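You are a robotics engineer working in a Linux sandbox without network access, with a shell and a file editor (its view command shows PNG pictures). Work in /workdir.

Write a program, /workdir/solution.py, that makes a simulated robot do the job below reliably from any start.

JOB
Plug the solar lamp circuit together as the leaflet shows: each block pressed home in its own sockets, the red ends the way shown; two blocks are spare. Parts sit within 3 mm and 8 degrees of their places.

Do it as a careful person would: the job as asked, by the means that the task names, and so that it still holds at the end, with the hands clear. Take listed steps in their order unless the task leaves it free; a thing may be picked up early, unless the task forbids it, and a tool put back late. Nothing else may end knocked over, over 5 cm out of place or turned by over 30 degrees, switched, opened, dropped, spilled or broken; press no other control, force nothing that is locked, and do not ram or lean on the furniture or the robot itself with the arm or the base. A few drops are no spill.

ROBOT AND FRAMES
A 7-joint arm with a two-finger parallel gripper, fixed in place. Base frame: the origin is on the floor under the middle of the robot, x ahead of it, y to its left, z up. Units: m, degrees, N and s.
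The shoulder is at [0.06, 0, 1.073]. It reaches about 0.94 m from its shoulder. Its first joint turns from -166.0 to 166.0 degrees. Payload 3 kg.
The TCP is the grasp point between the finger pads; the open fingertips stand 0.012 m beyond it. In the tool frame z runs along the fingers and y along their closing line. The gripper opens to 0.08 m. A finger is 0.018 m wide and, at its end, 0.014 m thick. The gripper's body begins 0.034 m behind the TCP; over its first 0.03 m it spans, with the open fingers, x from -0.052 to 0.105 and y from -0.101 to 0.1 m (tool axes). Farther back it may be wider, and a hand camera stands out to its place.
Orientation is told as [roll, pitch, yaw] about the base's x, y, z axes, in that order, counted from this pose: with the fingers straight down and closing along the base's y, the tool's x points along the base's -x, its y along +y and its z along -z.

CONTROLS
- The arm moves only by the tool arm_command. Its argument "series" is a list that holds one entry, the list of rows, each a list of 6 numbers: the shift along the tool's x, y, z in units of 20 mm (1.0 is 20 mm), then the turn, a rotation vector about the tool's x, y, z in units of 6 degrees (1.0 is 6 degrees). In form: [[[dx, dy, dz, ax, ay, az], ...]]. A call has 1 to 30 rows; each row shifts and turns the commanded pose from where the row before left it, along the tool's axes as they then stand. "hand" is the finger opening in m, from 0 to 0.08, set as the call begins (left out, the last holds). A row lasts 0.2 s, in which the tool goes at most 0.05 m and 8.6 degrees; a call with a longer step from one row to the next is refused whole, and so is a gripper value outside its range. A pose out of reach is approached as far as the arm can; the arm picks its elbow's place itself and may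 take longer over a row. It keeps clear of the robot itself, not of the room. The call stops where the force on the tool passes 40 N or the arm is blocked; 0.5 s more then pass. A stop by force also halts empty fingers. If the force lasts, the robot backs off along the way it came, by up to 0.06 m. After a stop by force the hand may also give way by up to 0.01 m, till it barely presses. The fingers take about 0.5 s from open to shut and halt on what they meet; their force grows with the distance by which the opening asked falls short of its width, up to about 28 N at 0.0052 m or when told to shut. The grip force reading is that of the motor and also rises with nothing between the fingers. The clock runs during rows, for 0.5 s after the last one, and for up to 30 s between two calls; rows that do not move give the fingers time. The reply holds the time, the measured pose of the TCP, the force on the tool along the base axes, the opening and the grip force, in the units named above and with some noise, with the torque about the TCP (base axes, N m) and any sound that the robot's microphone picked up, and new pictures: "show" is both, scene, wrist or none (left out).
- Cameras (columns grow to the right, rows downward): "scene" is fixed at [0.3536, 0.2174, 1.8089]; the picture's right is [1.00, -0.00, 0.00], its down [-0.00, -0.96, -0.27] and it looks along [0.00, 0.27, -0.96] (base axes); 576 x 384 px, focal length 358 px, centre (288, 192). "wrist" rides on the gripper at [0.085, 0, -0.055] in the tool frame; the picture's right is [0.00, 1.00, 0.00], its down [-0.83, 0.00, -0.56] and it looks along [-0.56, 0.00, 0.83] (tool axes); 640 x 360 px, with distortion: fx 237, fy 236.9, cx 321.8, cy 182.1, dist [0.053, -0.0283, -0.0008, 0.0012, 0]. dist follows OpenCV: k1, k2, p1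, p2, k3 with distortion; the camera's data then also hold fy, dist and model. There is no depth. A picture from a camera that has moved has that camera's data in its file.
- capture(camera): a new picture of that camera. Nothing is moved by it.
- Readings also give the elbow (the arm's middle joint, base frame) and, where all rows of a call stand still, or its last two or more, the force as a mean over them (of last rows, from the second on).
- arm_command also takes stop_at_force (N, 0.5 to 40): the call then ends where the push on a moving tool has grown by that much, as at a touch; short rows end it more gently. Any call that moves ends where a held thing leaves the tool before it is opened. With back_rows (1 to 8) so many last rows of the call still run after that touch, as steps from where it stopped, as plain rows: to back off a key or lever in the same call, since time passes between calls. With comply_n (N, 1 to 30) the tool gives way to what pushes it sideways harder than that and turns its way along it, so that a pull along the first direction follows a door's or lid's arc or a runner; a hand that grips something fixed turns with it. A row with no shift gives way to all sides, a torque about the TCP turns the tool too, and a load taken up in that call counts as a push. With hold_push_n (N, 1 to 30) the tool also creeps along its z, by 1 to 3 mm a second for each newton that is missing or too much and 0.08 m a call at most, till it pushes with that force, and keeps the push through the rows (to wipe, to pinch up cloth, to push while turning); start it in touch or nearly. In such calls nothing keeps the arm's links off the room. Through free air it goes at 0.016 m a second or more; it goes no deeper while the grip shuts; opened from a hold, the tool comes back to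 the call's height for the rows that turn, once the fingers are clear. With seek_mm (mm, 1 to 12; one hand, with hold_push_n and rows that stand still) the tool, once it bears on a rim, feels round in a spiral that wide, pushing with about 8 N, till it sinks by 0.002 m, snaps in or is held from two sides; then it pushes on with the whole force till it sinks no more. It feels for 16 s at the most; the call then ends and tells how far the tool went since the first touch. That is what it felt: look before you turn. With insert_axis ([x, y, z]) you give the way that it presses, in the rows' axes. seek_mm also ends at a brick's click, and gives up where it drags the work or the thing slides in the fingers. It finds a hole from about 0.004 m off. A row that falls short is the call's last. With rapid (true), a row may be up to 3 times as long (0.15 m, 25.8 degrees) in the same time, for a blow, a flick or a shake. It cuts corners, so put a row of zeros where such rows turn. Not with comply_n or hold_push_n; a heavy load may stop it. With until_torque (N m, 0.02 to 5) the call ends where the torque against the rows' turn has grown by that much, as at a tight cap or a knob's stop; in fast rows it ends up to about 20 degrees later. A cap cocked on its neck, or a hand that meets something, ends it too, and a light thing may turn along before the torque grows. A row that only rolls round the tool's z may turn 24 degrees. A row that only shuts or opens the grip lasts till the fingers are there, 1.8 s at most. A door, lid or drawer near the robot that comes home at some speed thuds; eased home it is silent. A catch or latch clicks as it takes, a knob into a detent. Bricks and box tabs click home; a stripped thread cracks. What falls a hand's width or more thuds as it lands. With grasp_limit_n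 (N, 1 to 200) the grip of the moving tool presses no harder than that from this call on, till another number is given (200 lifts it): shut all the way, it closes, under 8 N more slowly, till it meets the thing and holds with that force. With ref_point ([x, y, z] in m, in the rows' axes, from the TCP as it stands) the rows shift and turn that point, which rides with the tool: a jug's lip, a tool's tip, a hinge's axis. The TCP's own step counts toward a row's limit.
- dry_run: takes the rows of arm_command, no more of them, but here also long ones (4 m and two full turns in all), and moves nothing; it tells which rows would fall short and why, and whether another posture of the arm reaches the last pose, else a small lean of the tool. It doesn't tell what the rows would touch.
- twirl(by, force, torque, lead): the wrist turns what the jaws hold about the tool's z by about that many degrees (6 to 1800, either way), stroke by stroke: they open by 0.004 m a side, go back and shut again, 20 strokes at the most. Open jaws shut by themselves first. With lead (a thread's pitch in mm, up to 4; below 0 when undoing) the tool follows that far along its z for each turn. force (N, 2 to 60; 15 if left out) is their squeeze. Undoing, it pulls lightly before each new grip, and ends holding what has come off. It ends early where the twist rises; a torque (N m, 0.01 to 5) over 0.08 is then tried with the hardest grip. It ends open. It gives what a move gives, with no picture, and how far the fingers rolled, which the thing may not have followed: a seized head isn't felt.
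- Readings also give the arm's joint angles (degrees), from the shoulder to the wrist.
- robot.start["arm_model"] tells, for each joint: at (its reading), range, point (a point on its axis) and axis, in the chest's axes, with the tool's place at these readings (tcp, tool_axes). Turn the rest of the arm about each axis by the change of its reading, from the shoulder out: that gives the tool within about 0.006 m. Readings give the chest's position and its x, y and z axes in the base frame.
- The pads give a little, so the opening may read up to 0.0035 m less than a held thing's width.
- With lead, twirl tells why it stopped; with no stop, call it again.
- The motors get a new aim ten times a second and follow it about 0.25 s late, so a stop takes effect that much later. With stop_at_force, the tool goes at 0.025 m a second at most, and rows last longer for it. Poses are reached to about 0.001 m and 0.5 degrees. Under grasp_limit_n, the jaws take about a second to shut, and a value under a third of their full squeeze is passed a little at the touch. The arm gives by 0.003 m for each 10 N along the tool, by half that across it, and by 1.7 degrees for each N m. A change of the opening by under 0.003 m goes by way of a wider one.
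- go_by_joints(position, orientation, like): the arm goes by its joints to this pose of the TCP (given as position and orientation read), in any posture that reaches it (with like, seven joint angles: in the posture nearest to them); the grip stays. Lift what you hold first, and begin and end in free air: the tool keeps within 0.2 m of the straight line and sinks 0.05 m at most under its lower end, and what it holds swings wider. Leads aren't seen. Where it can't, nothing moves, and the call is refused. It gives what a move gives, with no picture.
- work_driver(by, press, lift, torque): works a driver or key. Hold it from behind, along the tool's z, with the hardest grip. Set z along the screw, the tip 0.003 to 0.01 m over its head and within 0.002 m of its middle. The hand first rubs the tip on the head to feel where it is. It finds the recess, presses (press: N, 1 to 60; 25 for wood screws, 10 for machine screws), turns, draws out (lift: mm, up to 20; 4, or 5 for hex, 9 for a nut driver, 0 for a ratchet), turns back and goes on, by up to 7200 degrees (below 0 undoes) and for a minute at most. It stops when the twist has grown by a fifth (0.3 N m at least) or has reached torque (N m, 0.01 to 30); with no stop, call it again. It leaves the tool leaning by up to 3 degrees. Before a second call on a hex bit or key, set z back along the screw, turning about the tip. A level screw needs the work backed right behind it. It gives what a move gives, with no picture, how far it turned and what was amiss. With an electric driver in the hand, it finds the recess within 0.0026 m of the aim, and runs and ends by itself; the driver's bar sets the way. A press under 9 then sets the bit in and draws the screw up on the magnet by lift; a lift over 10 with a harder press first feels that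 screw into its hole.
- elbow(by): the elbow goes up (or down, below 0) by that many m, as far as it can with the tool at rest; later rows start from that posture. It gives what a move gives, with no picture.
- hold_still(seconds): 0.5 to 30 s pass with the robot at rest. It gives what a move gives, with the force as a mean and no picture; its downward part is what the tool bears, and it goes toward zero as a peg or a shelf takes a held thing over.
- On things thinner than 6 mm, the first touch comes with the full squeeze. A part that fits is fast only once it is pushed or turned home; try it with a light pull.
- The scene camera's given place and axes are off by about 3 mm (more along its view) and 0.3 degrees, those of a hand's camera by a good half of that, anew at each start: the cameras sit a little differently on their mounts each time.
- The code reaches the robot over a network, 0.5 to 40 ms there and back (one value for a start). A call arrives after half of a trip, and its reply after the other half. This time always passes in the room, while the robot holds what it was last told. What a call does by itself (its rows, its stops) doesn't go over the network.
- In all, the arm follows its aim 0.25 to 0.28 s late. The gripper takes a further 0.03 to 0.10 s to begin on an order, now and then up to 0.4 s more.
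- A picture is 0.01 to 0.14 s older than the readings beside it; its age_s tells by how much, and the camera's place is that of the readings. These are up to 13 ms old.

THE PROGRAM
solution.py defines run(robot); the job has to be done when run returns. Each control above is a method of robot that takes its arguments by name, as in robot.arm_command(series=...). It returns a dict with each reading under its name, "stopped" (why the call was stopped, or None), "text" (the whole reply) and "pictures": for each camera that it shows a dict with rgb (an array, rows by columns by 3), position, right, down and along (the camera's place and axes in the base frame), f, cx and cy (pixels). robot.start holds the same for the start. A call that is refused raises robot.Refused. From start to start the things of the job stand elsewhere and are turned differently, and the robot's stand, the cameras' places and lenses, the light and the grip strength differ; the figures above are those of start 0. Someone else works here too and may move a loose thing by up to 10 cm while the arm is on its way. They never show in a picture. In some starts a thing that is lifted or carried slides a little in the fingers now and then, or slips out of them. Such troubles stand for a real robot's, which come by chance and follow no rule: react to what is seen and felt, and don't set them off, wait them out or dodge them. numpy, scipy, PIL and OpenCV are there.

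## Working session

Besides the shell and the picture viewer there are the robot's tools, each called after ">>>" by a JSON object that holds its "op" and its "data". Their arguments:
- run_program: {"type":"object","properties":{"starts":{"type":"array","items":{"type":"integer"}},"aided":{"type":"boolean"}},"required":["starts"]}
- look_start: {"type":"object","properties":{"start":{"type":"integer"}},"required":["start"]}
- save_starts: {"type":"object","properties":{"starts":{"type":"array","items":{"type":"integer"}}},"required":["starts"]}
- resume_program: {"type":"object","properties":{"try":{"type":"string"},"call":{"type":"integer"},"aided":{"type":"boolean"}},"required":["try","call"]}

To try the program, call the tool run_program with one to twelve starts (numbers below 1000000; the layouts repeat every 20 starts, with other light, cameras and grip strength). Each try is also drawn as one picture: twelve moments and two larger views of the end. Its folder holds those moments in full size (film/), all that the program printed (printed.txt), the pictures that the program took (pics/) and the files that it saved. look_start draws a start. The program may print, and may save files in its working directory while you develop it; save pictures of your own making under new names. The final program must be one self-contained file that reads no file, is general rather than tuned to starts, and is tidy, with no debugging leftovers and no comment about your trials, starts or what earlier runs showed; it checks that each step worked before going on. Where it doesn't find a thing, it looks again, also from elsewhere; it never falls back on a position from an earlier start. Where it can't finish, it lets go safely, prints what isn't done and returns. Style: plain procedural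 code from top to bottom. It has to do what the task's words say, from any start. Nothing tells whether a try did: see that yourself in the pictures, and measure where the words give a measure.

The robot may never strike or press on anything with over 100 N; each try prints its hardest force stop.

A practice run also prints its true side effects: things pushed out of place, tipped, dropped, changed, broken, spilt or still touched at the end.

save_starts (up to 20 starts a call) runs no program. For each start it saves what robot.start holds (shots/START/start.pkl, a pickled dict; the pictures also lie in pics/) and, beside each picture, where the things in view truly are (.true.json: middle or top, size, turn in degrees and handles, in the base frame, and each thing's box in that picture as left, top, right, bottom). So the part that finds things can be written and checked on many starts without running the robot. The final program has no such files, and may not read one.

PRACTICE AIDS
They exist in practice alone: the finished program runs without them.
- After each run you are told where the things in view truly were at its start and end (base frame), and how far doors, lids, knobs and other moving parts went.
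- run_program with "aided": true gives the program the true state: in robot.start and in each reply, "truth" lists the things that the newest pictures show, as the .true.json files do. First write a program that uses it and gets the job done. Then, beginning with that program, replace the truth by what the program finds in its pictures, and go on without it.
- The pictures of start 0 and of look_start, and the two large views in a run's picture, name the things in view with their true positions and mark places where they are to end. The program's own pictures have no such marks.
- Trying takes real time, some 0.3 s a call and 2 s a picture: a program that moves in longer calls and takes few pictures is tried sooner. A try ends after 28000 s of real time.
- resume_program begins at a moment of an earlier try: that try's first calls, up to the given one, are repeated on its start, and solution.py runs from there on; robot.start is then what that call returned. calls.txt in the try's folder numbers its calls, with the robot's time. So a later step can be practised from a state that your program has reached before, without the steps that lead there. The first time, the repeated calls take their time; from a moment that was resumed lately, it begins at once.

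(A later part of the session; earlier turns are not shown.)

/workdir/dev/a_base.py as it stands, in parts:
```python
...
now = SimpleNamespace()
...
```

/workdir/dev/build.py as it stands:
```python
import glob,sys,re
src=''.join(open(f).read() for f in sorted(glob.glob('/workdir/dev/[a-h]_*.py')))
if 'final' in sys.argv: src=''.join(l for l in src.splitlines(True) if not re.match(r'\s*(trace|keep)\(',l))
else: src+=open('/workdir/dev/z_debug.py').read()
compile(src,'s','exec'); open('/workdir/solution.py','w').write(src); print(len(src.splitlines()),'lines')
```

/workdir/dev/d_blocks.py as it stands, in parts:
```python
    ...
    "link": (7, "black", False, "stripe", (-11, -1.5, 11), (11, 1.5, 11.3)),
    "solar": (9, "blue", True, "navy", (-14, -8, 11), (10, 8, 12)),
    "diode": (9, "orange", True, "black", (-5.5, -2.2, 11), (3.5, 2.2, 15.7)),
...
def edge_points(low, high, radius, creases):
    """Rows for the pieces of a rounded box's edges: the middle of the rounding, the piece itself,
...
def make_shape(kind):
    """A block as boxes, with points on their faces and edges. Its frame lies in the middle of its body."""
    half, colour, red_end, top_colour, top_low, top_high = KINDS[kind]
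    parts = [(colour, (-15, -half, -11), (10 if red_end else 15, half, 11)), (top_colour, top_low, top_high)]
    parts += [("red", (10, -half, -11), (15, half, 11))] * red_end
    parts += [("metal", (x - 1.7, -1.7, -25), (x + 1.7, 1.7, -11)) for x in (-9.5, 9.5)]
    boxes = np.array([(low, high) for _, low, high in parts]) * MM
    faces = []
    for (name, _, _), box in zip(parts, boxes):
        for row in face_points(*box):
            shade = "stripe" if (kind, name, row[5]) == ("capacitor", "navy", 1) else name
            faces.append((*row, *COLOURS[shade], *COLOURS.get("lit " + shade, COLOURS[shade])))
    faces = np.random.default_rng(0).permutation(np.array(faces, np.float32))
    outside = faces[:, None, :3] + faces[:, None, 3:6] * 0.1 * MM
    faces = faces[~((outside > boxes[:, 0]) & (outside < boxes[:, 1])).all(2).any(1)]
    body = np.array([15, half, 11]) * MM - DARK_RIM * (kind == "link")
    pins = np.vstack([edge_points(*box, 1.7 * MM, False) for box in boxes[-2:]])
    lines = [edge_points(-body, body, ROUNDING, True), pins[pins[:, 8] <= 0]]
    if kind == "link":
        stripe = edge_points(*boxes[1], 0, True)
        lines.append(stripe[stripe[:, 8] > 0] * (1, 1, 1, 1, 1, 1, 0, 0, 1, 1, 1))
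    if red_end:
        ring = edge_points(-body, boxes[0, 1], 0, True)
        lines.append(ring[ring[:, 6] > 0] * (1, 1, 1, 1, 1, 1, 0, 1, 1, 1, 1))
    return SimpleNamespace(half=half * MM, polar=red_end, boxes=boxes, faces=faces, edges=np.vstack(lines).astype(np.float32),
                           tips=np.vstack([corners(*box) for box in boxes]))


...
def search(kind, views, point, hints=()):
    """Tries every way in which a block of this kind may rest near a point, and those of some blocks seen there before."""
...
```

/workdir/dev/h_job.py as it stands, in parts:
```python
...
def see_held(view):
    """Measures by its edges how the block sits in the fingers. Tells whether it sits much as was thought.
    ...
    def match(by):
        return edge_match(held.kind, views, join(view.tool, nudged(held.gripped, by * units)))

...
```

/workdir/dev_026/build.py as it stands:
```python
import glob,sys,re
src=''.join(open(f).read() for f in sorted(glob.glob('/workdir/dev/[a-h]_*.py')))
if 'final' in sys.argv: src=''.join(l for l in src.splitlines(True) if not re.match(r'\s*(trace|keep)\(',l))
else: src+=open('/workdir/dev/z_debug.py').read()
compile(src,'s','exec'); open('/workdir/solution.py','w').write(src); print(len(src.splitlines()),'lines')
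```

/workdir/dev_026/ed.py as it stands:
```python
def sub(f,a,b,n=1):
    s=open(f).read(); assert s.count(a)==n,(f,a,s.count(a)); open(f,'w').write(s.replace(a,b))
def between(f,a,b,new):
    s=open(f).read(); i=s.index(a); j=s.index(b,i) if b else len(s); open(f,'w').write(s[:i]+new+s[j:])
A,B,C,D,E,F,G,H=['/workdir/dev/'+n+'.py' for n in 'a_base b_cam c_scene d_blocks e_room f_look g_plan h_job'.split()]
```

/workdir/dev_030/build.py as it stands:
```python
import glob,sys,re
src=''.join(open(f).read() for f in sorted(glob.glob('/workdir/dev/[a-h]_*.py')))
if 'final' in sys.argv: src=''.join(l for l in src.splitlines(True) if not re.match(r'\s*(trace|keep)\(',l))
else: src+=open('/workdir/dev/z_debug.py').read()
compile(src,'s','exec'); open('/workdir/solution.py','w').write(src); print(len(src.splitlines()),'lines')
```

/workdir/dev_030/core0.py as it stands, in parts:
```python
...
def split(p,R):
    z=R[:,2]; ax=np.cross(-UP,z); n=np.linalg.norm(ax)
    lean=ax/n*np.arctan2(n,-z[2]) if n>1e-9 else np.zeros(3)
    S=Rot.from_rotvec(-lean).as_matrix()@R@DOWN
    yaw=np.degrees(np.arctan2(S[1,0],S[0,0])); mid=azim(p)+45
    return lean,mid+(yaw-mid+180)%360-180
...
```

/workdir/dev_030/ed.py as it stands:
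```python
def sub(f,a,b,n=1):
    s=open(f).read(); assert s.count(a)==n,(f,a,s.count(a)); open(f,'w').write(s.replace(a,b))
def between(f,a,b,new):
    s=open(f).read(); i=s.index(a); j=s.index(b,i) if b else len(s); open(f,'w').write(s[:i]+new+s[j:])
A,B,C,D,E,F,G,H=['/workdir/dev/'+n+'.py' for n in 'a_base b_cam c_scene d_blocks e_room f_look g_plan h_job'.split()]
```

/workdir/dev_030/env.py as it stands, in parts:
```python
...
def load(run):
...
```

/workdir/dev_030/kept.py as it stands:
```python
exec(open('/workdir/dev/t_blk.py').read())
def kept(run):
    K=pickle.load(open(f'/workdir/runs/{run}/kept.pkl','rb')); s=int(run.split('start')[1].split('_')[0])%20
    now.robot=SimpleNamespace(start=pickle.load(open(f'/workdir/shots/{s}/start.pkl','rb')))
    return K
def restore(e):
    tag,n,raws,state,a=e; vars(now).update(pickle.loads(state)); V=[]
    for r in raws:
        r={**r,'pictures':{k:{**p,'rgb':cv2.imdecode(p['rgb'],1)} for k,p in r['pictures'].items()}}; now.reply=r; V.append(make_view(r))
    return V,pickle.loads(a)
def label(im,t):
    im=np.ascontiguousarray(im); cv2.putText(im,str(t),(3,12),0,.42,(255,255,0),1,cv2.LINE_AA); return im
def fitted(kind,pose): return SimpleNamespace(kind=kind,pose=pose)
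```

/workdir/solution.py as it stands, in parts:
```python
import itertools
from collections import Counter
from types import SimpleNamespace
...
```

```bash
cd /workdir; cat > /tmp/t.py <<'EOF'
exec(open('/workdir/dev/kept.py').read())
H,S,T=pickle.load(open('/tmp/hs.pkl','rb'))
out=[]
def trace(*a): out.append(a)
def keep(*a): pass
seen=set(); G=[]
for r,e in H:
    if pickle.loads(e[4])[0]!='solar': continue
    V,(kind,g,k,s)=restore(e); key=(r,g[0].round(5).tobytes())
    if key in seen: continue
    seen.add(key); now.held.gripped=now.held.pose=g; now.held.sure=True
    see_held(V[0]); o=out[-1]; G.append((r[-3:],e[1],o[2],o[5],o[3].tolist(),o[6].tolist()))
g=np.array([x[3] for x in G]); print(len(G),np.percentile(g,[50,75,90]),'match',np.percentile([x[2] for x in G],[0,50]))
print('kept mean',np.mean([x[4] for x in G],0).round(2),np.std([x[4] for x in G],0).round(2))
for x in G:
    if x[3]>18: print(x)
EOF
cat dev/env.py | head -12; python3 /tmp/t.py
cat > /tmp/e.py <<'EOF'
exec(open('/workdir/dev/ed.py').read())
sub(D,'"navy", (-14, -8, 11), (10, 8, 12))','"navy", (-14.25, -8.4, 11), (8.75, 8.4, 11.9))')
sub(D,'''    if kind == "link":
        stripe = edge_points(*boxes[1], 0, True)
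        lines.append(stripe[stripe[:, 8] > 0] * (1, 1, 1, 1, 1, 1, 0, 0, 1, 1, 1))
''','''    if kind in ("link", "solar"):
        plate = edge_points(*boxes[1], 0, True)
        lines.append(plate[plate[:, 8] > 0] * (1, 1, 1, 1, 1, 1, 0, 0, 1, 1, 1))
''')
EOF
python3 /tmp/e.py; python3 dev/build.py; python3 /tmp/t.py
```

```text
import pickle,time,sys,glob,os
def trace(*a): print(*[np.round(x,3) if isinstance(x,(np.ndarray,float,np.floating)) else x for x in a])
def quiet(*a): pass
keep=quiet
for f in sorted(glob.glob('/workdir/dev/[a-h]_*.py')): exec(compile(open(f).read(),f,'exec'))
np.set_printoptions(suppress=True,linewidth=200)
sys.path.insert(0,'/workdir/dev'); import lay
def old_view(d):
    e=Rotation.from_matrix(d['tool'][1]@FINGERS_DOWN).as_euler('xyz',degrees=True); R=d['given'][1]
    pic=dict(rgb=d['rgb'],position=d['given'][0],right=R[:,0],down=R[:,1],along=R[:,2],f=d['focal'][0],fy=d['focal'][1],cx=d['centre'][0],cy=d['centre'][1],dist=list(d['dist']))
    n='wrist' if d['on_hand'] else 'scene'
    v=make_view(dict(position=d['tool'][0],orientation=e,gripper_width=d['opening'],pictures={n:pic}),n); v.tag=d['tag']; v.truth=d['truth']; return v
55 [12.  19.  26.2] match [31. 84.]
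kept mean [-0.17 -0.17  0.87] [0.21 0.32 0.83]
('t40', 249, 78, 27, [-0.4, -0.5, 1.2], [-1.3, 1.1, 6.9])
('t40', 253, 84, 27, [0.1, -0.1, 0.3], [0.9, -1.5, -4.6])
('t55', 305, 71, 25, [-0.2, 0.3, 2.0], [-0.6, 0.3, 5.8])
('t57', 245, 82, 22, [0.2, 0.2, -0.6], [0.9, 0.2, 9.7])
('t69', 336, 81, 20, [-0.6, -0.5, 2.1], [-0.9, -0.4, 2.7])
('125', 306, 109, 19, [-0.2, 0.4, 1.6], [-1.0, 1.2, 3.5])
('125', 330, 31, 65, [-0.2, -0.2, -0.1], [0.5, -2.5, 2.5])
('122', 605, 113, 20, [-0.4, -0.8, 0.6], [0.4, -1.4, 1.1])
('128', 383, 71, 25, [-0.4, -0.6, 1.2], [-0.2, -0.4, 12.6])
('152', 400, 73, 24, [-0.3, -0.3, 1.9], [-0.1, 0.8, 8.3])
('136', 336, 70, 32, [-0.3, -0.4, 0.3], [-1.7, 0.8, -6.7])
('136', 411, 83, 19, [-0.3, -0.3, 2.3], [0.1, -0.6, 3.8])
('137', 247, 84, 28, [-0.1, -0.4, 0.4], [0.7, -0.9, 9.4])
('142', 358, 113, 21, [-0.6, -0.9, 0.6], [-0.4, -1.1, 0.5])
('148', 306, 82, 30, [-0.3, -0.6, 0.4], [-0.0, -0.5, 10.5])
1885 lines
55 [10.  16.  25.2] match [ 42. 116.]
kept mean [-0.13 -0.14  0.48] [0.2  0.35 1.24]
('t40', 253, 72, 70, [0.1, 0.2, 1.7], [1.1, -1.7, -4.0])
('t55', 305, 103, 36, [-0.2, 0.3, 1.3], [-0.5, 0.3, 5.9])
('t69', 336, 101, 26, [-0.4, -0.4, -1.5], [-0.8, -0.5, 2.3])
('t73', 301, 106, 19, [-0.1, 0.0, 0.1], [-0.6, 0.5, -4.0])
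('125', 306, 153, 22, [-0.3, 0.4, 1.8], [-1.1, 1.2, 3.8])
('125', 330, 42, 90, [-0.2, -0.1, 0.5], [0.5, -2.5, 2.5])
('136', 336, 70, 32, [-0.3, -0.4, 0.3], [-1.7, 0.8, -6.7])
('137', 249, 84, 53, [-0.3, -0.7, 0.7], [0.5, -0.3, -9.8])
('148', 308, 84, 24, [-0.0, -0.3, -2.7], [-1.1, 0.6, -9.5])
```

```bash
cd /workdir; cat > /tmp/s.py <<'EOF'
import glob,re,numpy as np,collections
R=[]
for f in sorted(glob.glob('/workdir/runs/029*/log.txt')+glob.glob('/workdir/runs/03[125]*/log.txt')):
    cur=None
    for l in open(f):
        w=l.split()
        if len(w)<4: continue
        if w[2]=='grip': cur=dict(kind=w[3],wd=w[7][:5],sl=[],run=f.split('/')[-2][-3:],n=w[0][1:],short=[],to=None); R.append(cur)
        if cur is None: continue
        m=re.match(r'\[(\d+) \d+s\] held (\w+) (-?\d+) \[(.*?)\] far (-?\d+) \[(.*?)\]',l)
        if m and int(m[5])>25 and not cur['short']: cur['sl'].append((int(m[5]),*map(float,m[6].split())))
        if w[2]=='deliver' and not cur['to']: cur['to']=('S' if 'True' in w else 'R' if re.search(r' 1\.? *\] [\d.]+$',l) else 'L')+'%.0f'%float(w[-1])
        if w[2]=='short':
            s=[round(float(x)) for x in re.findall(r'\[([^\]]*)\]',l)[1].split()]
            if s not in cur['short']: cur['short'].append(s)
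for wd in ('0.03',):
  for sl in (0,1):
    A=[r for r in R if r['wd']==wd and bool(r['sl'])==sl and r['to'] and r['to'][0] in 'RS' and r['short']]
    print(wd,'slid' if sl else 'kept',len(A),'first ok',sum(r['short'][0][2]<3 for r in A))
    for r in A:
        if sl or r['short'][0][2]>=3: print('  ',r['run'],r['n'],r['kind'],r['to'],r['sl'],r['short'][:3])
A=[r for r in R if r['wd']!='0.03' and r['to'] and r['to'][0] in 'S' and r['short']]
for sl in (0,1): B=[r for r in A if bool(r['sl'])==sl]; print('narrow',sl,len(B),sum(r['short'][0][2]<3 for r in B),sum(len(r['short'])>3 for r in B))
EOF
python3 /tmp/s.py | cut -c1-200
```

```text
0.03 kept 47 first ok 35
   t63 156 link R40 [] [[1, 0, 9], [3, 2, -4]]
   t73 269 solar R64 [] [[1, -1, 6], [-3, -1, -3]]
   t73 468 resistor R64 [] [[1, 0, 9], [4, 2, -4]]
   125 360 fuse S5 [] [[-1, 0, 13], [0, 0, 0]]
   132 250 link R40 [] [[0, 0, 10], [-2, 1, -4]]
   133 459 resistor R64 [] [[0, 0, 9], [1, 1, -4]]
   122 237 link R70 [] [[-1, -1, 9], [-1, 1, -4]]
   123 102 link R0 [] [[1, 1, 9], [4, -2, -6]]
   123 454 link R40 [] [[0, 0, 7], [3, 1, -4]]
   123 891 resistor R64 [] [[0, 0, 6], [2, 0, -5]]
   128 408 fuse S6 [] [[0, 0, 12], [0, -1, 0]]
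   143 189 link R60 [] [[0, 1, 9], [-1, 0, -5]]
0.03 slid 22 first ok 12
   t66 129 link S1 [(45, 1.7, -0.0, -6.6)] [[0, 1, 1]]
   t66 423 fuse R35 [(32, -5.4, 2.4, -8.0), (50, 5.3, -3.5, 8.4)] [[0, 0, 8], [-3, 2, -4]]
   t73 185 link S28 [(40, -0.2, -1.0, -12.1), (46, 1.2, -0.6, 9.1)] [[0, 1, 0]]
   124 219 link R60 [(26, 2.6, -2.6, -1.4)] [[0, -1, 12], [-1, 1, -2]]
   125 300 solar R64 [(35, -0.7, -0.2, -6.0)] [[0, 0, 9], [-1, 1, -4]]
   126 126 link S1 [(47, 1.4, -2.0, -6.3)] [[0, -1, 1]]
   126 404 fuse R40 [(60, -0.7, 3.9, 0.6)] [[0, 0, 2]]
   122 156 link R64 [(45, 2.5, -3.1, -3.5), (29, 0.4, 0.6, 6.2)] [[0, 0, -1]]
   122 603 solar S15 [(26, 0.7, -1.8, 2.7)] [[0, 0, 1]]
   123 368 link R60 [(26, 1.9, 0.3, 11.5)] [[-1, -1, 10], [-2, -3, -4]]
   128 51 link S7 [(26, 1.5, -1.7, -3.3)] [[0, 0, 1]]
   128 171 link S4 [(32, 1.6, -1.3, -3.8)] [[0, 1, 14], [0, 2, 2]]
   129 371 capacitor S25 [(30, -1.4, 2.3, -6.1)] [[-1, 0, 12], [0, 0, 0]]
   152 226 link R70 [(34, 1.7, -2.2, 0.3)] [[-2, 0, 0]]
   152 503 capacitor R43 [(27, -2.9, 2.2, 4.5), (44, 3.3, -1.7, 1.6)] [[0, 0, 0]]
   138 42 link R3 [(30, 1.9, -1.5, -3.9)] [[1, 0, 10], [0, 0, -3]]
   138 260 link R58 [(49, 2.5, 0.1, 4.2)] [[1, 0, -1]]
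   142 153 link R65 [(32, 3.5, -4.1, -7.6), (26, -0.8, 1.8, 7.6), (26, -1.2, 0.5, -6.2)] [[0, 0, 12], [-2, 2, -2]]
   142 268 link R65 [(29, -0.8, 0.3, -7.7)] [[0, 0, 11], [1, 2, -2]]
   142 356 solar S15 [(30, -0.0, -1.6, 1.9)] [[0, 0, 1]]
   148 49 link S5 [(26, 1.0, -1.6, -0.2)] [[0, 1, 1]]
   148 169 link S3 [(48, 1.3, -1.6, -3.7)] [[0, 0, 14], [0, -2, 1]]
narrow 0 302 239 0
narrow 1 54 39 2
```

```bash
cd /workdir; cat dev/t_ev.py | cut -c1-220 | head -30; (time python3 dev/t_ev.py all) 2>&1 | tail -30 | cut -c1-200
```

```text
exec(open('/workdir/dev/t_blk.py').read())
def job(r):
    global trace
    V,B=load(r); out=[]; trace=lambda *a: out.append(str(a)) if a[0]=='rolled' else None
    vars(now).update(seated=[],held=None,leaflet_doubt=0,random=np.random.default_rng(0))
    t=time.time(); S=[v for v in V if v.tag in('high','cal','survey')]
    scan(S,now.bench[0],(.56,.3)); t=time.time()-t
    for b in B:
        f=min([f for f in now.blocks if f.kind==b['kind']],key=lambda f:np.linalg.norm(f.pose[0]-b['at']),default=None)
        if f is None: out.append(f"MISS {b['kind']}"); continue
        d,a=errs(b,f)
        if np.abs(d).max()>4 or np.abs(a).max()>10: out.append(f"BAD {b['kind']} {b['tilt']} {d.round()} {a.round()} m{f.evidence:.1f}")
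    print(r,f'{t:.0f}s n={len(now.blocks)} minmark {min(f.evidence for f in now.blocks):.2f}',*out,flush=True)
import multiprocessing as mp
mp.Pool(2).map(job,[r for r in runs() if r.split('start')[1] in sys.argv[1].split(',') or sys.argv[1]=='all'],1)
008_start1 24s n=14 minmark 4.31
009_start0 25s n=14 minmark 4.60
008_start2 25s n=14 minmark 4.30
008_start3 25s n=14 minmark 4.44
008_start4 22s n=14 minmark 4.55 ('rolled', 'lamp', np.float64(5.165344134693809), np.float64(6.237904113034425))
007_start5 26s n=14 minmark 4.31
007_start6 28s n=14 minmark 3.86
009_start7 27s n=14 minmark 4.01
009_start8 26s n=14 minmark 5.16
008_start9 26s n=14 minmark 4.50
009_start10 25s n=14 minmark 4.64
008_start11 25s n=14 minmark 5.01
009_start12 32s n=14 minmark 3.78
009_start13 33s n=14 minmark 4.41
009_start15 25s n=14 minmark 1.50
009_start14 30s n=14 minmark 4.25
009_start17 29s n=14 minmark 3.87 BAD lamp 90 [-2. -2.  2.] [13.  0.  0.] m5.1
009_start16 30s n=14 minmark 4.34
009_start18 28s n=14 minmark 2.83 BAD link 0 [-2.  4. -3.] [17.  8.  3.] m2.8
009_start19 27s n=14 minmark 3.46 BAD link 0 [ 0. -0.  7.] [-9. 24.  4.] m3.5 BAD link 0 [-1.  4. -2.] [15.  7.  2.] m5.2

real	4m48.587s
user	9m23.179s
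sys	0m4.152s
```

```bash
cd /workdir; cat > /tmp/e.py <<'EOF'
exec(open('/workdir/dev/ed.py').read())
sub(A,'import itertools\n','''"""Plugs the solar lamp circuit together, in the leaflet's order.

The hand camera finds the panel and the blocks. A block that can't go straight into its sockets is first turned over
and stood in a rail. Each is pressed in till it clicks, and then looked at.
"""
import itertools
''')
EOF
python3 /tmp/e.py; python3 dev/build.py final && python3 dev/lint.py | grep -v shadow; grep -n "^\s*#" solution.py | cut -c1-150; mkdir -p dev_036 && cp dev/[a-h]_*.py dev_036/ && cp solution.py dev_036/solution_final.py; md5sum solution.py
```

```text
1824 lines
unused top: ['run']
fields never read: []
long lines: []
words: []
15:# Lengths are in m and angles in degrees. A pose is a pair (position, rotation matrix).
19:# The tool's spin, beside the arm's bearing, at which the last joint is in the middle of its range.
22:# The panel's frame lies in its top face: x to the right, y away from the yellow stripe.
36:# What is known in this run.
40:# ---------------------------------------------------------------- geometry
103:# ---------------------------------------------------------------- the arm
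188:# ---------------------------------------------------------------- pictures
253:# ---------------------------------------------------------------- the panel
354:# ---------------------------------------------------------------- colours and scenery
356:# Beside the panel's grey: log of red over green, log of blue over green, log of brightness; then the spread of each.
372:# What each kind of scenery shows, and what share of it may be of any colour.
380:# Boxes in the bench's frame, which is the panel's as long as that stands in its place on the board.
389:# The leaflet's frame lies in the middle of its lower front edge; its sheet leans back from there.
513:# ---------------------------------------------------------------- the blocks
515:# In mm: half the width, the colour, whether the +x end is red, and the colour and box of what sits on top.
527:# The radius of a block's edges, and the rim of a black block that looks light.
531:# The ways in which a block can rest: on its pins, on its top, on either side, on either end.
786:# ---------------------------------------------------------------- room to move
790:# Above this height over the panel no block can be in the way.
792:# From this line of the bench on, a block that falls is well away from the table's edge.
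795:# The gripper's body, the camera and the last link, in mm in the tool's frame, each a little too large.
877:# ---------------------------------------------------------------- moving
1016:# ---------------------------------------------------------------- looking round
1239:# ---------------------------------------------------------------- choosing grasps
1243:# A block is let go this far above its rest in a rail, with its pins well in the groove.
1446:# ---------------------------------------------------------------- the job
1448:# The leaflet's steps: the block, and its slot as x and y in mm on the panel and the way that its red end points.
1456:# How often a step is tried, counting the moves that turn a block over.
f91b589e0f2b6950b5bfad4bc40e7de2  solution.py
```

>>> {"op": "run_program", "data": {"starts": [200,201,202,203,204,205,206,207,208,209]}}

```text
start 200: the program ran to its end; ended at 866 s after 437 calls; force stops 0; side effects: none; picture: runs/036_start200/film.png
truly, at the start (base frame, m): solar block middle [0.153, 0.699, 0.778], turned -132.0 degrees; diode block middle [0.305, 0.544, 0.78], turned -146.0 degrees; capacitor block middle [0.288, 0.798, 0.784], turned 75.0 degrees; fuse block middle [0.566, 0.272, 0.78], turned -149.0 degrees; resistor block middle [0.12, 0.66, 0.78], turned 169.0 degrees; lamp block middle [0.508, 0.319, 0.783], turned -119.0 degrees; link block middle [0.17, 0.629, 0.777], turned 0.0 degrees; link block middle [0.687, 0.395, 0.777], turned -165.0 degrees; link block middle [0.092, 0.735, 0.777], turned 134.0 degrees; link block middle [0.713, 0.44, 0.777], turned -67.0 degrees; link block middle [0.307, 0.746, 0.779], turned -68.0 degrees; link block middle [0.716, 0.496, 0.768], turned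 -180.0 degrees; spare resistor block middle [0.59, 0.315, 0.782], turned -45.0 degrees; circuit work board middle [0.385, 0.598, 0.762], turned -45.0 degrees; socket panel middle [0.403, 0.615, 0.77], turned -45.0 degrees
truly, at the end (base frame, m): solar block middle [0.36, 0.7, 0.786], turned 45.0 degrees; diode block middle [0.403, 0.699, 0.788], turned 135.0 degrees; capacitor block middle [0.403, 0.657, 0.791], turned 44.0 degrees; fuse block middle [0.445, 0.657, 0.788], turned 135.0 degrees; resistor block middle [0.487, 0.572, 0.788], turned -135.0 degrees; lamp block middle [0.445, 0.53, 0.791], turned 45.0 degrees; link block middle [0.318, 0.615, 0.785], turned -45.0 degrees; link block middle [0.402, 0.53, 0.785], turned 135.0 degrees; link block middle [0.36, 0.572, 0.785], turned 135.0 degrees; link block middle [0.36, 0.615, 0.785], turned -135.0 degrees; link block middle [0.318, 0.657, 0.785], turned -135.0 degrees; link block middle [0.487, 0.614, 0.785], turned 135.0 degrees; socket panel middle [0.403, 0.615, 0.77], turned -45.0 degrees; circuit work board middle [0.385, 0.598, 0.762], turned -45.0 degrees; circuit leaflet middle [0.563, 0.843, 0.883], turned -52.0 degrees; spare lamp block middle [0.227, 0.848, 0.785], turned -45.0 degrees
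Setback: the solar block doesn't go in
Setback: the lamp block has slid in the fingers
All twelve blocks are plugged in.

start 201: the program ran to its end; ended at 996 s after 506 calls; force stops 0; side effects: none; picture: runs/036_start201/film.png
truly, at the start (base frame, m): solar block middle [0.016, 0.727, 0.769], turned -74.0 degrees; diode block middle [0.599, 0.548, 0.763], turned 34.0 degrees; capacitor block middle [0.177, 0.785, 0.782], turned 32.0 degrees; fuse block middle [0.303, 0.474, 0.78], turned 172.0 degrees; resistor block middle [0.185, 0.715, 0.78], turned -99.0 degrees; lamp block middle [0.377, 0.398, 0.783], turned 16.0 degrees; link block middle [0.293, 0.767, 0.777], turned -169.0 degrees; link block middle [0.691, 0.339, 0.777], turned 167.0 degrees; link block middle [0.079, 0.663, 0.777], turned -102.0 degrees; link block middle [0.692, 0.454, 0.765], turned -81.0 degrees; link block middle [0.182, 0.582, 0.777], turned 15.0 degrees; link block middle [0.696, 0.397, 0.777], turned 62.0 degrees
truly, at the end (base frame, m): solar block middle [0.361, 0.629, 0.786], turned 45.0 degrees; diode block middle [0.403, 0.629, 0.788], turned 135.0 degrees; capacitor block middle [0.403, 0.586, 0.791], turned 45.0 degrees; fuse block middle [0.445, 0.586, 0.788], turned -45.0 degrees; resistor block middle [0.488, 0.501, 0.788], turned -135.0 degrees; lamp block middle [0.445, 0.459, 0.791], turned 45.0 degrees; link block middle [0.36, 0.544, 0.785], turned -135.0 degrees; link block middle [0.403, 0.459, 0.785], turned 134.0 degrees; link block middle [0.36, 0.501, 0.785], turned 135.0 degrees; link block middle [0.488, 0.543, 0.785], turned -45.0 degrees; link block middle [0.318, 0.544, 0.785], turned -45.0 degrees; link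 block middle [0.318, 0.586, 0.785], turned 45.0 degrees; socket panel middle [0.403, 0.544, 0.77], turned -45.0 degrees; circuit work board middle [0.385, 0.527, 0.762], turned -45.0 degrees; spare lamp block middle [0.227, 0.777, 0.785], turned -45.0 degrees; circuit leaflet middle [0.691, 0.664, 0.883], turned -40.0 degrees
All twelve blocks are plugged in.

start 202: the program ran to its end; ended at 1195 s after 600 calls; force stops 0; side effects: none; picture: runs/036_start202/film.png
truly, at the start (base frame, m): solar block middle [0.267, 0.818, 0.778], turned -172.0 degrees; diode block middle [0.291, 0.429, 0.78], turned -111.0 degrees; capacitor block middle [0.101, 0.817, 0.773], turned -71.0 degrees; fuse block middle [0.721, 0.326, 0.771], turned -154.0 degrees; resistor block middle [0.117, 0.729, 0.782], turned 76.0 degrees; lamp block middle [0.648, 0.516, 0.759], turned 106.0 degrees; link block middle [0.04, 0.732, 0.768], turned 83.0 degrees; link block middle [0.529, 0.238, 0.777], turned 29.0 degrees; link block middle [0.353, 0.387, 0.777], turned 104.0 degrees; link block middle [0.591, 0.148, 0.757], turned 4.0 degrees; link block middle [0.39, 0.761, 0.757], turned 67.0 degrees; link block middle [0.461, 0.272, 0.777], turned -26.0 degrees; spare resistor block middle [0.59, 0.245, 0.782], turned -45.0 degrees; circuit work board middle [0.385, 0.527, 0.762], turned -45.0 degrees; socket panel middle [0.403, 0.544, 0.77], turned -45.0 degrees
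truly, at the end (base frame, m): solar block middle [0.361, 0.628, 0.786], turned 46.0 degrees; diode block middle [0.403, 0.629, 0.788], turned 135.0 degrees; capacitor block middle [0.403, 0.586, 0.791], turned 45.0 degrees; fuse block middle [0.446, 0.586, 0.788], turned 135.0 degrees; resistor block middle [0.488, 0.502, 0.788], turned 45.0 degrees; lamp block middle [0.446, 0.459, 0.791], turned 45.0 degrees; link block middle [0.318, 0.586, 0.785], turned 45.0 degrees; link block middle [0.404, 0.459, 0.785], turned 135.0 degrees; link block middle [0.318, 0.544, 0.785], turned 136.0 degrees; link block middle [0.361, 0.544, 0.785], turned 45.0 degrees; link block middle [0.488, 0.544, 0.785], turned 135.0 degrees; link block middle [0.361, 0.501, 0.785], turned 136.0 degrees; socket panel middle [0.403, 0.544, 0.77], turned -45.0 degrees; circuit work board middle [0.385, 0.527, 0.762], turned -45.0 degrees; circuit leaflet middle [0.674, 0.693, 0.883], turned -55.0 degrees; spare lamp block middle [0.227, 0.777, 0.785], turned -45.0 degrees
Setback: the fingers didn't shut on the link block
Setback: the link block isn't where it was
Setback: the lift was stopped
The resistor block has slipped out.
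All twelve blocks are plugged in.

start 203: the program ran to its end; ended at 923 s after 477 calls; force stops 0; side effects: none; picture: runs/036_start203/film.png
truly, at the start (base frame, m): solar block middle [0.206, 0.486, 0.778], turned 71.0 degrees; diode block middle [0.288, 0.345, 0.78], turned 139.0 degrees; capacitor block middle [0.105, 0.571, 0.782], turned -153.0 degrees; fuse block middle [0.494, 0.216, 0.78], turned -154.0 degrees; resistor block middle [0.211, 0.663, 0.78], turned 23.0 degrees; lamp block middle [0.723, 0.313, 0.783], turned -10.0 degrees; link block middle [0.029, 0.718, 0.757], turned 89.0 degrees; link block middle [0.521, 0.375, 0.777], turned -100.0 degrees; link block middle [0.064, 0.721, 0.757], turned 146.0 degrees; link block middle [0.482, 0.342, 0.777], turned 172.0 degrees; link block middle [0.025, 0.617, 0.777], turned -128.0 degrees; link block middle [0.591, 0.221, 0.777], turned -67.0 degrees
truly, at the end (base frame, m): solar block middle [0.36, 0.558, 0.786], turned 45.0 degrees; diode block middle [0.402, 0.558, 0.788], turned 135.0 degrees; capacitor block middle [0.402, 0.515, 0.791], turned 45.0 degrees; fuse block middle [0.444, 0.515, 0.788], turned -45.0 degrees; resistor block middle [0.487, 0.431, 0.788], turned 45.0 degrees; lamp block middle [0.444, 0.388, 0.791], turned 45.0 degrees; link block middle [0.36, 0.473, 0.785], turned 45.0 degrees; link block middle [0.402, 0.388, 0.785], turned -45.0 degrees; link block middle [0.487, 0.473, 0.785], turned -45.0 degrees; link block middle [0.317, 0.473, 0.785], turned 135.0 degrees; link block middle [0.317, 0.516, 0.785], turned 44.0 degrees; link block middle [0.36, 0.431, 0.785], turned -45.0 degrees; socket panel middle [0.402, 0.473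, 0.77], turned -45.0 degrees; circuit work board middle [0.385, 0.456, 0.762], turned -45.0 degrees; circuit leaflet middle [0.592, 0.672, 0.883], turned -40.0 degrees; spare lamp block middle [0.227, 0.706, 0.785], turned -45.0 degrees
All twelve blocks are plugged in.

start 204: the program ran to its end; ended at 994 s after 497 calls; force stops 0; side effects: none; picture: runs/036_start204/film.png
truly, at the start (base frame, m): solar block middle [0.134, 0.67, 0.778], turned 174.0 degrees; diode block middle [0.427, 0.397, 0.768], turned 54.0 degrees; capacitor block middle [-0.016, 0.614, 0.782], turned -135.0 degrees; fuse block middle [0.518, 0.294, 0.78], turned -92.0 degrees; resistor block middle [-0.053, 0.801, 0.765], turned -50.0 degrees; lamp block middle [0.427, 0.499, 0.783], turned 165.0 degrees; link block middle [0.117, 0.508, 0.777], turned 174.0 degrees; link block middle [0.287, 0.334, 0.777], turned 106.0 degrees; link block middle [0.038, 0.593, 0.777], turned 15.0 degrees; link block middle [0.545, 0.518, 0.757], turned -13.0 degrees; link block middle [0.087, 0.541, 0.777], turned -92.0 degrees; link block middle [0.382, 0.214, 0.777], turned 48.0 degrees; spare resistor block middle [0.448, 0.245, 0.782], turned -45.0 degrees; socket panel middle [0.262, 0.544, 0.77], turned -45.0 degrees; circuit work board middle [0.244, 0.527, 0.762], turned -45.0 degrees
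truly, at the end (base frame, m): solar block middle [0.219, 0.629, 0.786], turned 45.0 degrees; diode block middle [0.262, 0.629, 0.788], turned 134.0 degrees; capacitor block middle [0.262, 0.586, 0.791], turned 45.0 degrees; fuse block middle [0.304, 0.586, 0.788], turned -45.0 degrees; resistor block middle [0.346, 0.501, 0.788], turned -135.0 degrees; lamp block middle [0.304, 0.459, 0.791], turned 45.0 degrees; link block middle [0.177, 0.544, 0.785], turned -45.0 degrees; link block middle [0.177, 0.587, 0.785], turned 45.0 degrees; link block middle [0.261, 0.459, 0.785], turned 135.0 degrees; link block middle [0.346, 0.544, 0.785], turned 134.0 degrees; link block middle [0.219, 0.502, 0.785], turned -45.0 degrees; link block middle [0.219, 0.544, 0.785], turned 45.0 degrees; socket panel middle [0.262, 0.544, 0.77], turned -45.0 degrees; circuit work board middle [0.244, 0.527, 0.762], turned -45.0 degrees; circuit leaflet middle [0.527, 0.705, 0.883], turned -43.0 degrees; spare lamp block middle [0.086, 0.777, 0.785], turned -45.0 degrees
All twelve blocks are plugged in.

start 205: the program ran to its end; ended at 972 s after 500 calls; force stops 0; side effects: none; picture: runs/036_start205/film.png
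truly, at the start (base frame, m): solar block middle [0.31, 0.789, 0.759], turned 68.0 degrees; diode block middle [0.358, 0.644, 0.765], turned -138.0 degrees; capacitor block middle [0.1, 0.523, 0.782], turned 40.0 degrees; fuse block middle [0.45, 0.526, 0.78], turned 134.0 degrees; resistor block middle [0.284, 0.236, 0.759], turned 132.0 degrees; lamp block middle [0.583, 0.321, 0.783], turned -41.0 degrees; link block middle [0.215, 0.361, 0.777], turned 92.0 degrees; link block middle [0.503, 0.26, 0.777], turned -171.0 degrees; link block middle [0.031, 0.72, 0.768], turned -87.0 degrees; link block middle [0.153, 0.426, 0.777], turned 29.0 degrees; link block middle [0.206, 0.67, 0.779], turned -155.0 degrees; link block middle [0.491, 0.319, 0.777], turned 57.0 degrees; spare lamp block middle [0.156, 0.706, 0.785], turned -45.0 degrees; socket panel middle [0.332, 0.474, 0.77], turned -45.0 degrees; circuit work board middle [0.315, 0.456, 0.762], turned -45.0 degrees
truly, at the end (base frame, m): solar block middle [0.288, 0.558, 0.786], turned 45.0 degrees; diode block middle [0.331, 0.558, 0.788], turned 135.0 degrees; capacitor block middle [0.331, 0.516, 0.791], turned 45.0 degrees; fuse block middle [0.374, 0.516, 0.788], turned 136.0 degrees; resistor block middle [0.416, 0.431, 0.788], turned -134.0 degrees; lamp block middle [0.374, 0.389, 0.791], turned 45.0 degrees; link block middle [0.246, 0.515, 0.785], turned -135.0 degrees; link block middle [0.246, 0.473, 0.785], turned 136.0 degrees; link block middle [0.416, 0.474, 0.785], turned -45.0 degrees; link block middle [0.332, 0.388, 0.785], turned 136.0 degrees; link block middle [0.289, 0.473, 0.785], turned -135.0 degrees; link block middle [0.289, 0.43, 0.785], turned 135.0 degrees; socket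 panel middle [0.331, 0.473, 0.77], turned -45.0 degrees; circuit work board middle [0.315, 0.456, 0.762], turned -45.0 degrees; circuit leaflet middle [0.583, 0.597, 0.883], turned -41.0 degrees; spare lamp block middle [0.156, 0.706, 0.785], turned -45.0 degrees
All twelve blocks are plugged in.

start 206: the program ran to its end; ended at 936 s after 480 calls; force stops 0; side effects: none; picture: runs/036_start206/film.png
truly, at the start (base frame, m): solar block middle [0.134, 0.52, 0.778], turned -47.0 degrees; diode block middle [0.58, 0.226, 0.78], turned -52.0 degrees; capacitor block middle [0.066, 0.751, 0.773], turned -42.0 degrees; fuse block middle [0.381, 0.628, 0.761], turned -163.0 degrees; resistor block middle [0.31, 0.326, 0.78], turned -163.0 degrees; lamp block middle [0.423, 0.32, 0.783], turned -3.0 degrees; link block middle [0.269, 0.644, 0.777], turned 128.0 degrees; link block middle [0.489, 0.257, 0.777], turned -156.0 degrees; link block middle [0.471, 0.506, 0.777], turned -41.0 degrees; link block middle [0.222, 0.399, 0.777], turned 128.0 degrees; link block middle [0.036, 0.558, 0.777], turned 155.0 degrees; link block middle [0.295, 0.222, 0.768], turned -71.0 degrees; spare lamp block middle [0.156, 0.706, 0.785], turned -45.0 degrees; circuit work board middle [0.315, 0.456, 0.762], turned -45.0 degrees; socket panel middle [0.332, 0.474, 0.77], turned -45.0 degrees
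truly, at the end (base frame, m): solar block middle [0.29, 0.558, 0.786], turned 45.0 degrees; diode block middle [0.332, 0.558, 0.788], turned 135.0 degrees; capacitor block middle [0.332, 0.516, 0.791], turned 44.0 degrees; fuse block middle [0.374, 0.516, 0.788], turned 135.0 degrees; resistor block middle [0.416, 0.431, 0.788], turned 45.0 degrees; lamp block middle [0.374, 0.388, 0.791], turned 45.0 degrees; link block middle [0.289, 0.473, 0.785], turned -136.0 degrees; link block middle [0.247, 0.474, 0.785], turned 134.0 degrees; link block middle [0.247, 0.516, 0.785], turned 45.0 degrees; link block middle [0.332, 0.388, 0.785], turned 135.0 degrees; link block middle [0.289, 0.431, 0.785], turned 135.0 degrees; link block middle [0.417, 0.473, 0.785], turned -46.0 degrees; socket panel middle [0.332, 0.473, 0.77], turned -45.0 degrees; circuit work board middle [0.315, 0.456, 0.762], turned -45.0 degrees; circuit leaflet middle [0.439, 0.75, 0.883], turned -44.0 degrees; spare lamp block middle [0.156, 0.706, 0.785], turned -45.0 degrees
Setback: the hand can't get at the fuse block
Setback: the fingers didn't shut on the fuse block
All twelve blocks are plugged in.

start 207: the program ran to its end; ended at 712 s after 364 calls; force stops 0; side effects: none; picture: runs/036_start207/film.png
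truly, at the start (base frame, m): solar block middle [0.4, 0.72, 0.778], turned 145.0 degrees; diode block middle [0.301, 0.411, 0.78], turned 98.0 degrees; capacitor block middle [0.202, 0.549, 0.782], turned 96.0 degrees; fuse block middle [0.504, 0.438, 0.78], turned 116.0 degrees; resistor block middle [0.243, 0.694, 0.78], turned 92.0 degrees; lamp block middle [0.444, 0.277, 0.783], turned 74.0 degrees; link block middle [0.293, 0.478, 0.777], turned 34.0 degrees; link block middle [0.408, 0.336, 0.777], turned 10.0 degrees; link block middle [0.253, 0.816, 0.777], turned 94.0 degrees; link block middle [0.233, 0.484, 0.777], turned -91.0 degrees; link block middle [0.116, 0.625, 0.777], turned 144.0 degrees; link block middle [0.54, 0.247, 0.777], turned 145.0 degrees; spare resistor block middle [0.554, 0.28, 0.782], turned -45.0 degrees
truly, at the end (base frame, m): solar block middle [0.324, 0.664, 0.786], turned 46.0 degrees; diode block middle [0.367, 0.664, 0.788], turned 135.0 degrees; capacitor block middle [0.367, 0.622, 0.791], turned 45.0 degrees; fuse block middle [0.409, 0.622, 0.788], turned 135.0 degrees; resistor block middle [0.452, 0.537, 0.788], turned -135.0 degrees; lamp block middle [0.41, 0.495, 0.791], turned 45.0 degrees; link block middle [0.367, 0.494, 0.785], turned 135.0 degrees; link block middle [0.325, 0.537, 0.785], turned -45.0 degrees; link block middle [0.452, 0.58, 0.785], turned 135.0 degrees; link block middle [0.282, 0.579, 0.785], turned -45.0 degrees; link block middle [0.324, 0.579, 0.785], turned -135.0 degrees; link block middle [0.282, 0.621, 0.785], turned -134.0 degrees; socket panel middle [0.367, 0.579, 0.77], turned -45.0 degrees; circuit work board middle [0.35, 0.562, 0.762], turned -45.0 degrees; circuit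 leaflet middle [0.527, 0.777, 0.883], turned -45.0 degrees; spare lamp block middle [0.192, 0.812, 0.785], turned -45.0 degrees
Setback: the link block has slid in the fingers
All twelve blocks are plugged in.

start 208: the program ran to its end; ended at 1010 s after 507 calls; force stops 0; side effects: none; picture: runs/036_start208/film.png
truly, at the start (base frame, m): solar block middle [0.435, 0.637, 0.769], turned -93.0 degrees; diode block middle [0.504, -0.159, 0.78], turned -25.0 degrees; capacitor block middle [0.492, 0.362, 0.782], turned 67.0 degrees; fuse block middle [0.656, 0.041, 0.771], turned -76.0 degrees; resistor block middle [0.5, 0.509, 0.78], turned 25.0 degrees; lamp block middle [0.398, -0.091, 0.783], turned -36.0 degrees; link block middle [0.576, 0.541, 0.777], turned 163.0 degrees; link block middle [0.735, -0.09, 0.757], turned 42.0 degrees; link block middle [0.658, 0.362, 0.768], turned -21.0 degrees; link block middle [0.363, 0.204, 0.777], turned -31.0 degrees; link block middle [0.38, 0.35, 0.777], turned -130.0 degrees; link block middle [0.533, -0.118, 0.777], turned -22.0 degrees; spare resistor block middle [0.44, -0.144, 0.782], turned -90.0 degrees; socket panel middle [0.52, 0.2, 0.77], turned -90.0 degrees; circuit work board middle [0.495, 0.2, 0.762], turned -90.0 degrees
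truly, at the end (base frame, m): solar block middle [0.549, 0.29, 0.786], turned 0.0 degrees; diode block middle [0.579, 0.26, 0.788], turned 90.0 degrees; capacitor block middle [0.549, 0.23, 0.791], turned 0.0 degrees; fuse block middle [0.578, 0.2, 0.788], turned -90.0 degrees; resistor block middle [0.548, 0.11, 0.788], turned -180.0 degrees; lamp block middle [0.488, 0.11, 0.791], turned -1.0 degrees; link block middle [0.489, 0.29, 0.785], turned 180.0 degrees; link block middle [0.578, 0.14, 0.785], turned -90.0 degrees; link block middle [0.458, 0.141, 0.785], turned 90.0 degrees; link block middle [0.458, 0.201, 0.785], turned -91.0 degrees; link block middle [0.459, 0.261, 0.785], turned -90.0 degrees; link block middle [0.489, 0.23, 0.785], turned 0.0 degrees; socket panel middle [0.518, 0.2, 0.77], turned -90.0 degrees; circuit work board middle [0.495, 0.2, 0.762], turned -90.0 degrees; circuit leaflet middle [0.82, 0.139, 0.883], turned -81.0 degrees; spare lamp block middle [0.56, 0.489, 0.785], turned -90.0 degrees
The link block has slipped out.
All twelve blocks are plugged in.

start 209: the program ran to its end; ended at 858 s after 445 calls; force stops 0; side effects: none; picture: runs/036_start209/film.png
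truly, at the start (base frame, m): solar block middle [-0.001, 0.767, 0.769], turned 40.0 degrees; diode block middle [0.555, 0.463, 0.781], turned -136.0 degrees; capacitor block middle [0.215, 0.834, 0.782], turned 129.0 degrees; fuse block middle [0.238, 0.511, 0.78], turned -108.0 degrees; resistor block middle [0.151, 0.605, 0.78], turned -77.0 degrees; lamp block middle [0.534, 0.528, 0.783], turned -144.0 degrees; link block middle [0.495, 0.742, 0.768], turned 130.0 degrees; link block middle [0.427, 0.307, 0.777], turned 27.0 degrees; link block middle [0.194, 0.694, 0.777], turned 67.0 degrees; link block middle [0.487, 0.361, 0.779], turned -129.0 degrees; link block middle [0.275, 0.781, 0.777], turned -40.0 degrees; link block middle [0.373, 0.352, 0.777], turned 122.0 degrees; spare lamp block middle [0.192, 0.812, 0.785], turned -45.0 degrees
truly, at the end (base frame, m): solar block middle [0.325, 0.664, 0.786], turned 45.0 degrees; diode block middle [0.367, 0.664, 0.788], turned 135.0 degrees; capacitor block middle [0.367, 0.621, 0.791], turned 46.0 degrees; fuse block middle [0.41, 0.621, 0.788], turned 135.0 degrees; resistor block middle [0.452, 0.536, 0.788], turned 44.0 degrees; lamp block middle [0.409, 0.494, 0.791], turned 45.0 degrees; link block middle [0.452, 0.579, 0.785], turned -45.0 degrees; link block middle [0.282, 0.579, 0.785], turned 135.0 degrees; link block middle [0.282, 0.621, 0.785], turned -135.0 degrees; link block middle [0.367, 0.494, 0.785], turned -45.0 degrees; link block middle [0.325, 0.579, 0.785], turned -135.0 degrees; link block middle [0.325, 0.536, 0.785], turned 136.0 degrees; socket panel middle [0.367, 0.579, 0.77], turned -45.0 degrees; circuit work board middle [0.35, 0.562, 0.762], turned -45.0 degrees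; circuit leaflet middle [0.634, 0.736, 0.883], turned -51.0 degrees; spare lamp block middle [0.192, 0.812, 0.785], turned -45.0 degrees
All twelve blocks are plugged in.
```

```bash
cd /workdir; ls runs/036_start200; ls runs/036_start200/pics | grep -c png; ls runs/036_start200/pics | grep png | tr '\n' ' ' | sed 's/_wrist.png//g' | cut -c1-700; cat runs/036_start200/printed.txt
```

```text
calls.txt
film
film.png
pics
printed.txt
solution.py
131
000_scene.png 000 002 005 007 010 012 015 018 021 023 026 028 031 033 036 039 041 045 049 057 059 062 072 074 076 080 084 091 094 096 106 108 110 113 115 123 126 129 139 141 143 148 152 159 161 163 172 175 177 181 184 192 194 196 204 206 210 212 214 222 224 226 235 238 240 243 246 252 254 256 264 266 268 270 272 279 281 283 291 298 307 309 311 320 323 326 328 334 338 340 347 349 352 354 358 364 366 368 376 378 380 383 385 393 395 397 405 407 410 412 415 421 423 425 427 430 432 443 445 447 450 453 460 463 465 473 475 478 481 483 
Setback: the solar block doesn't go in
Setback: the lamp block has slid in the fingers
All twelve blocks are plugged in.
```

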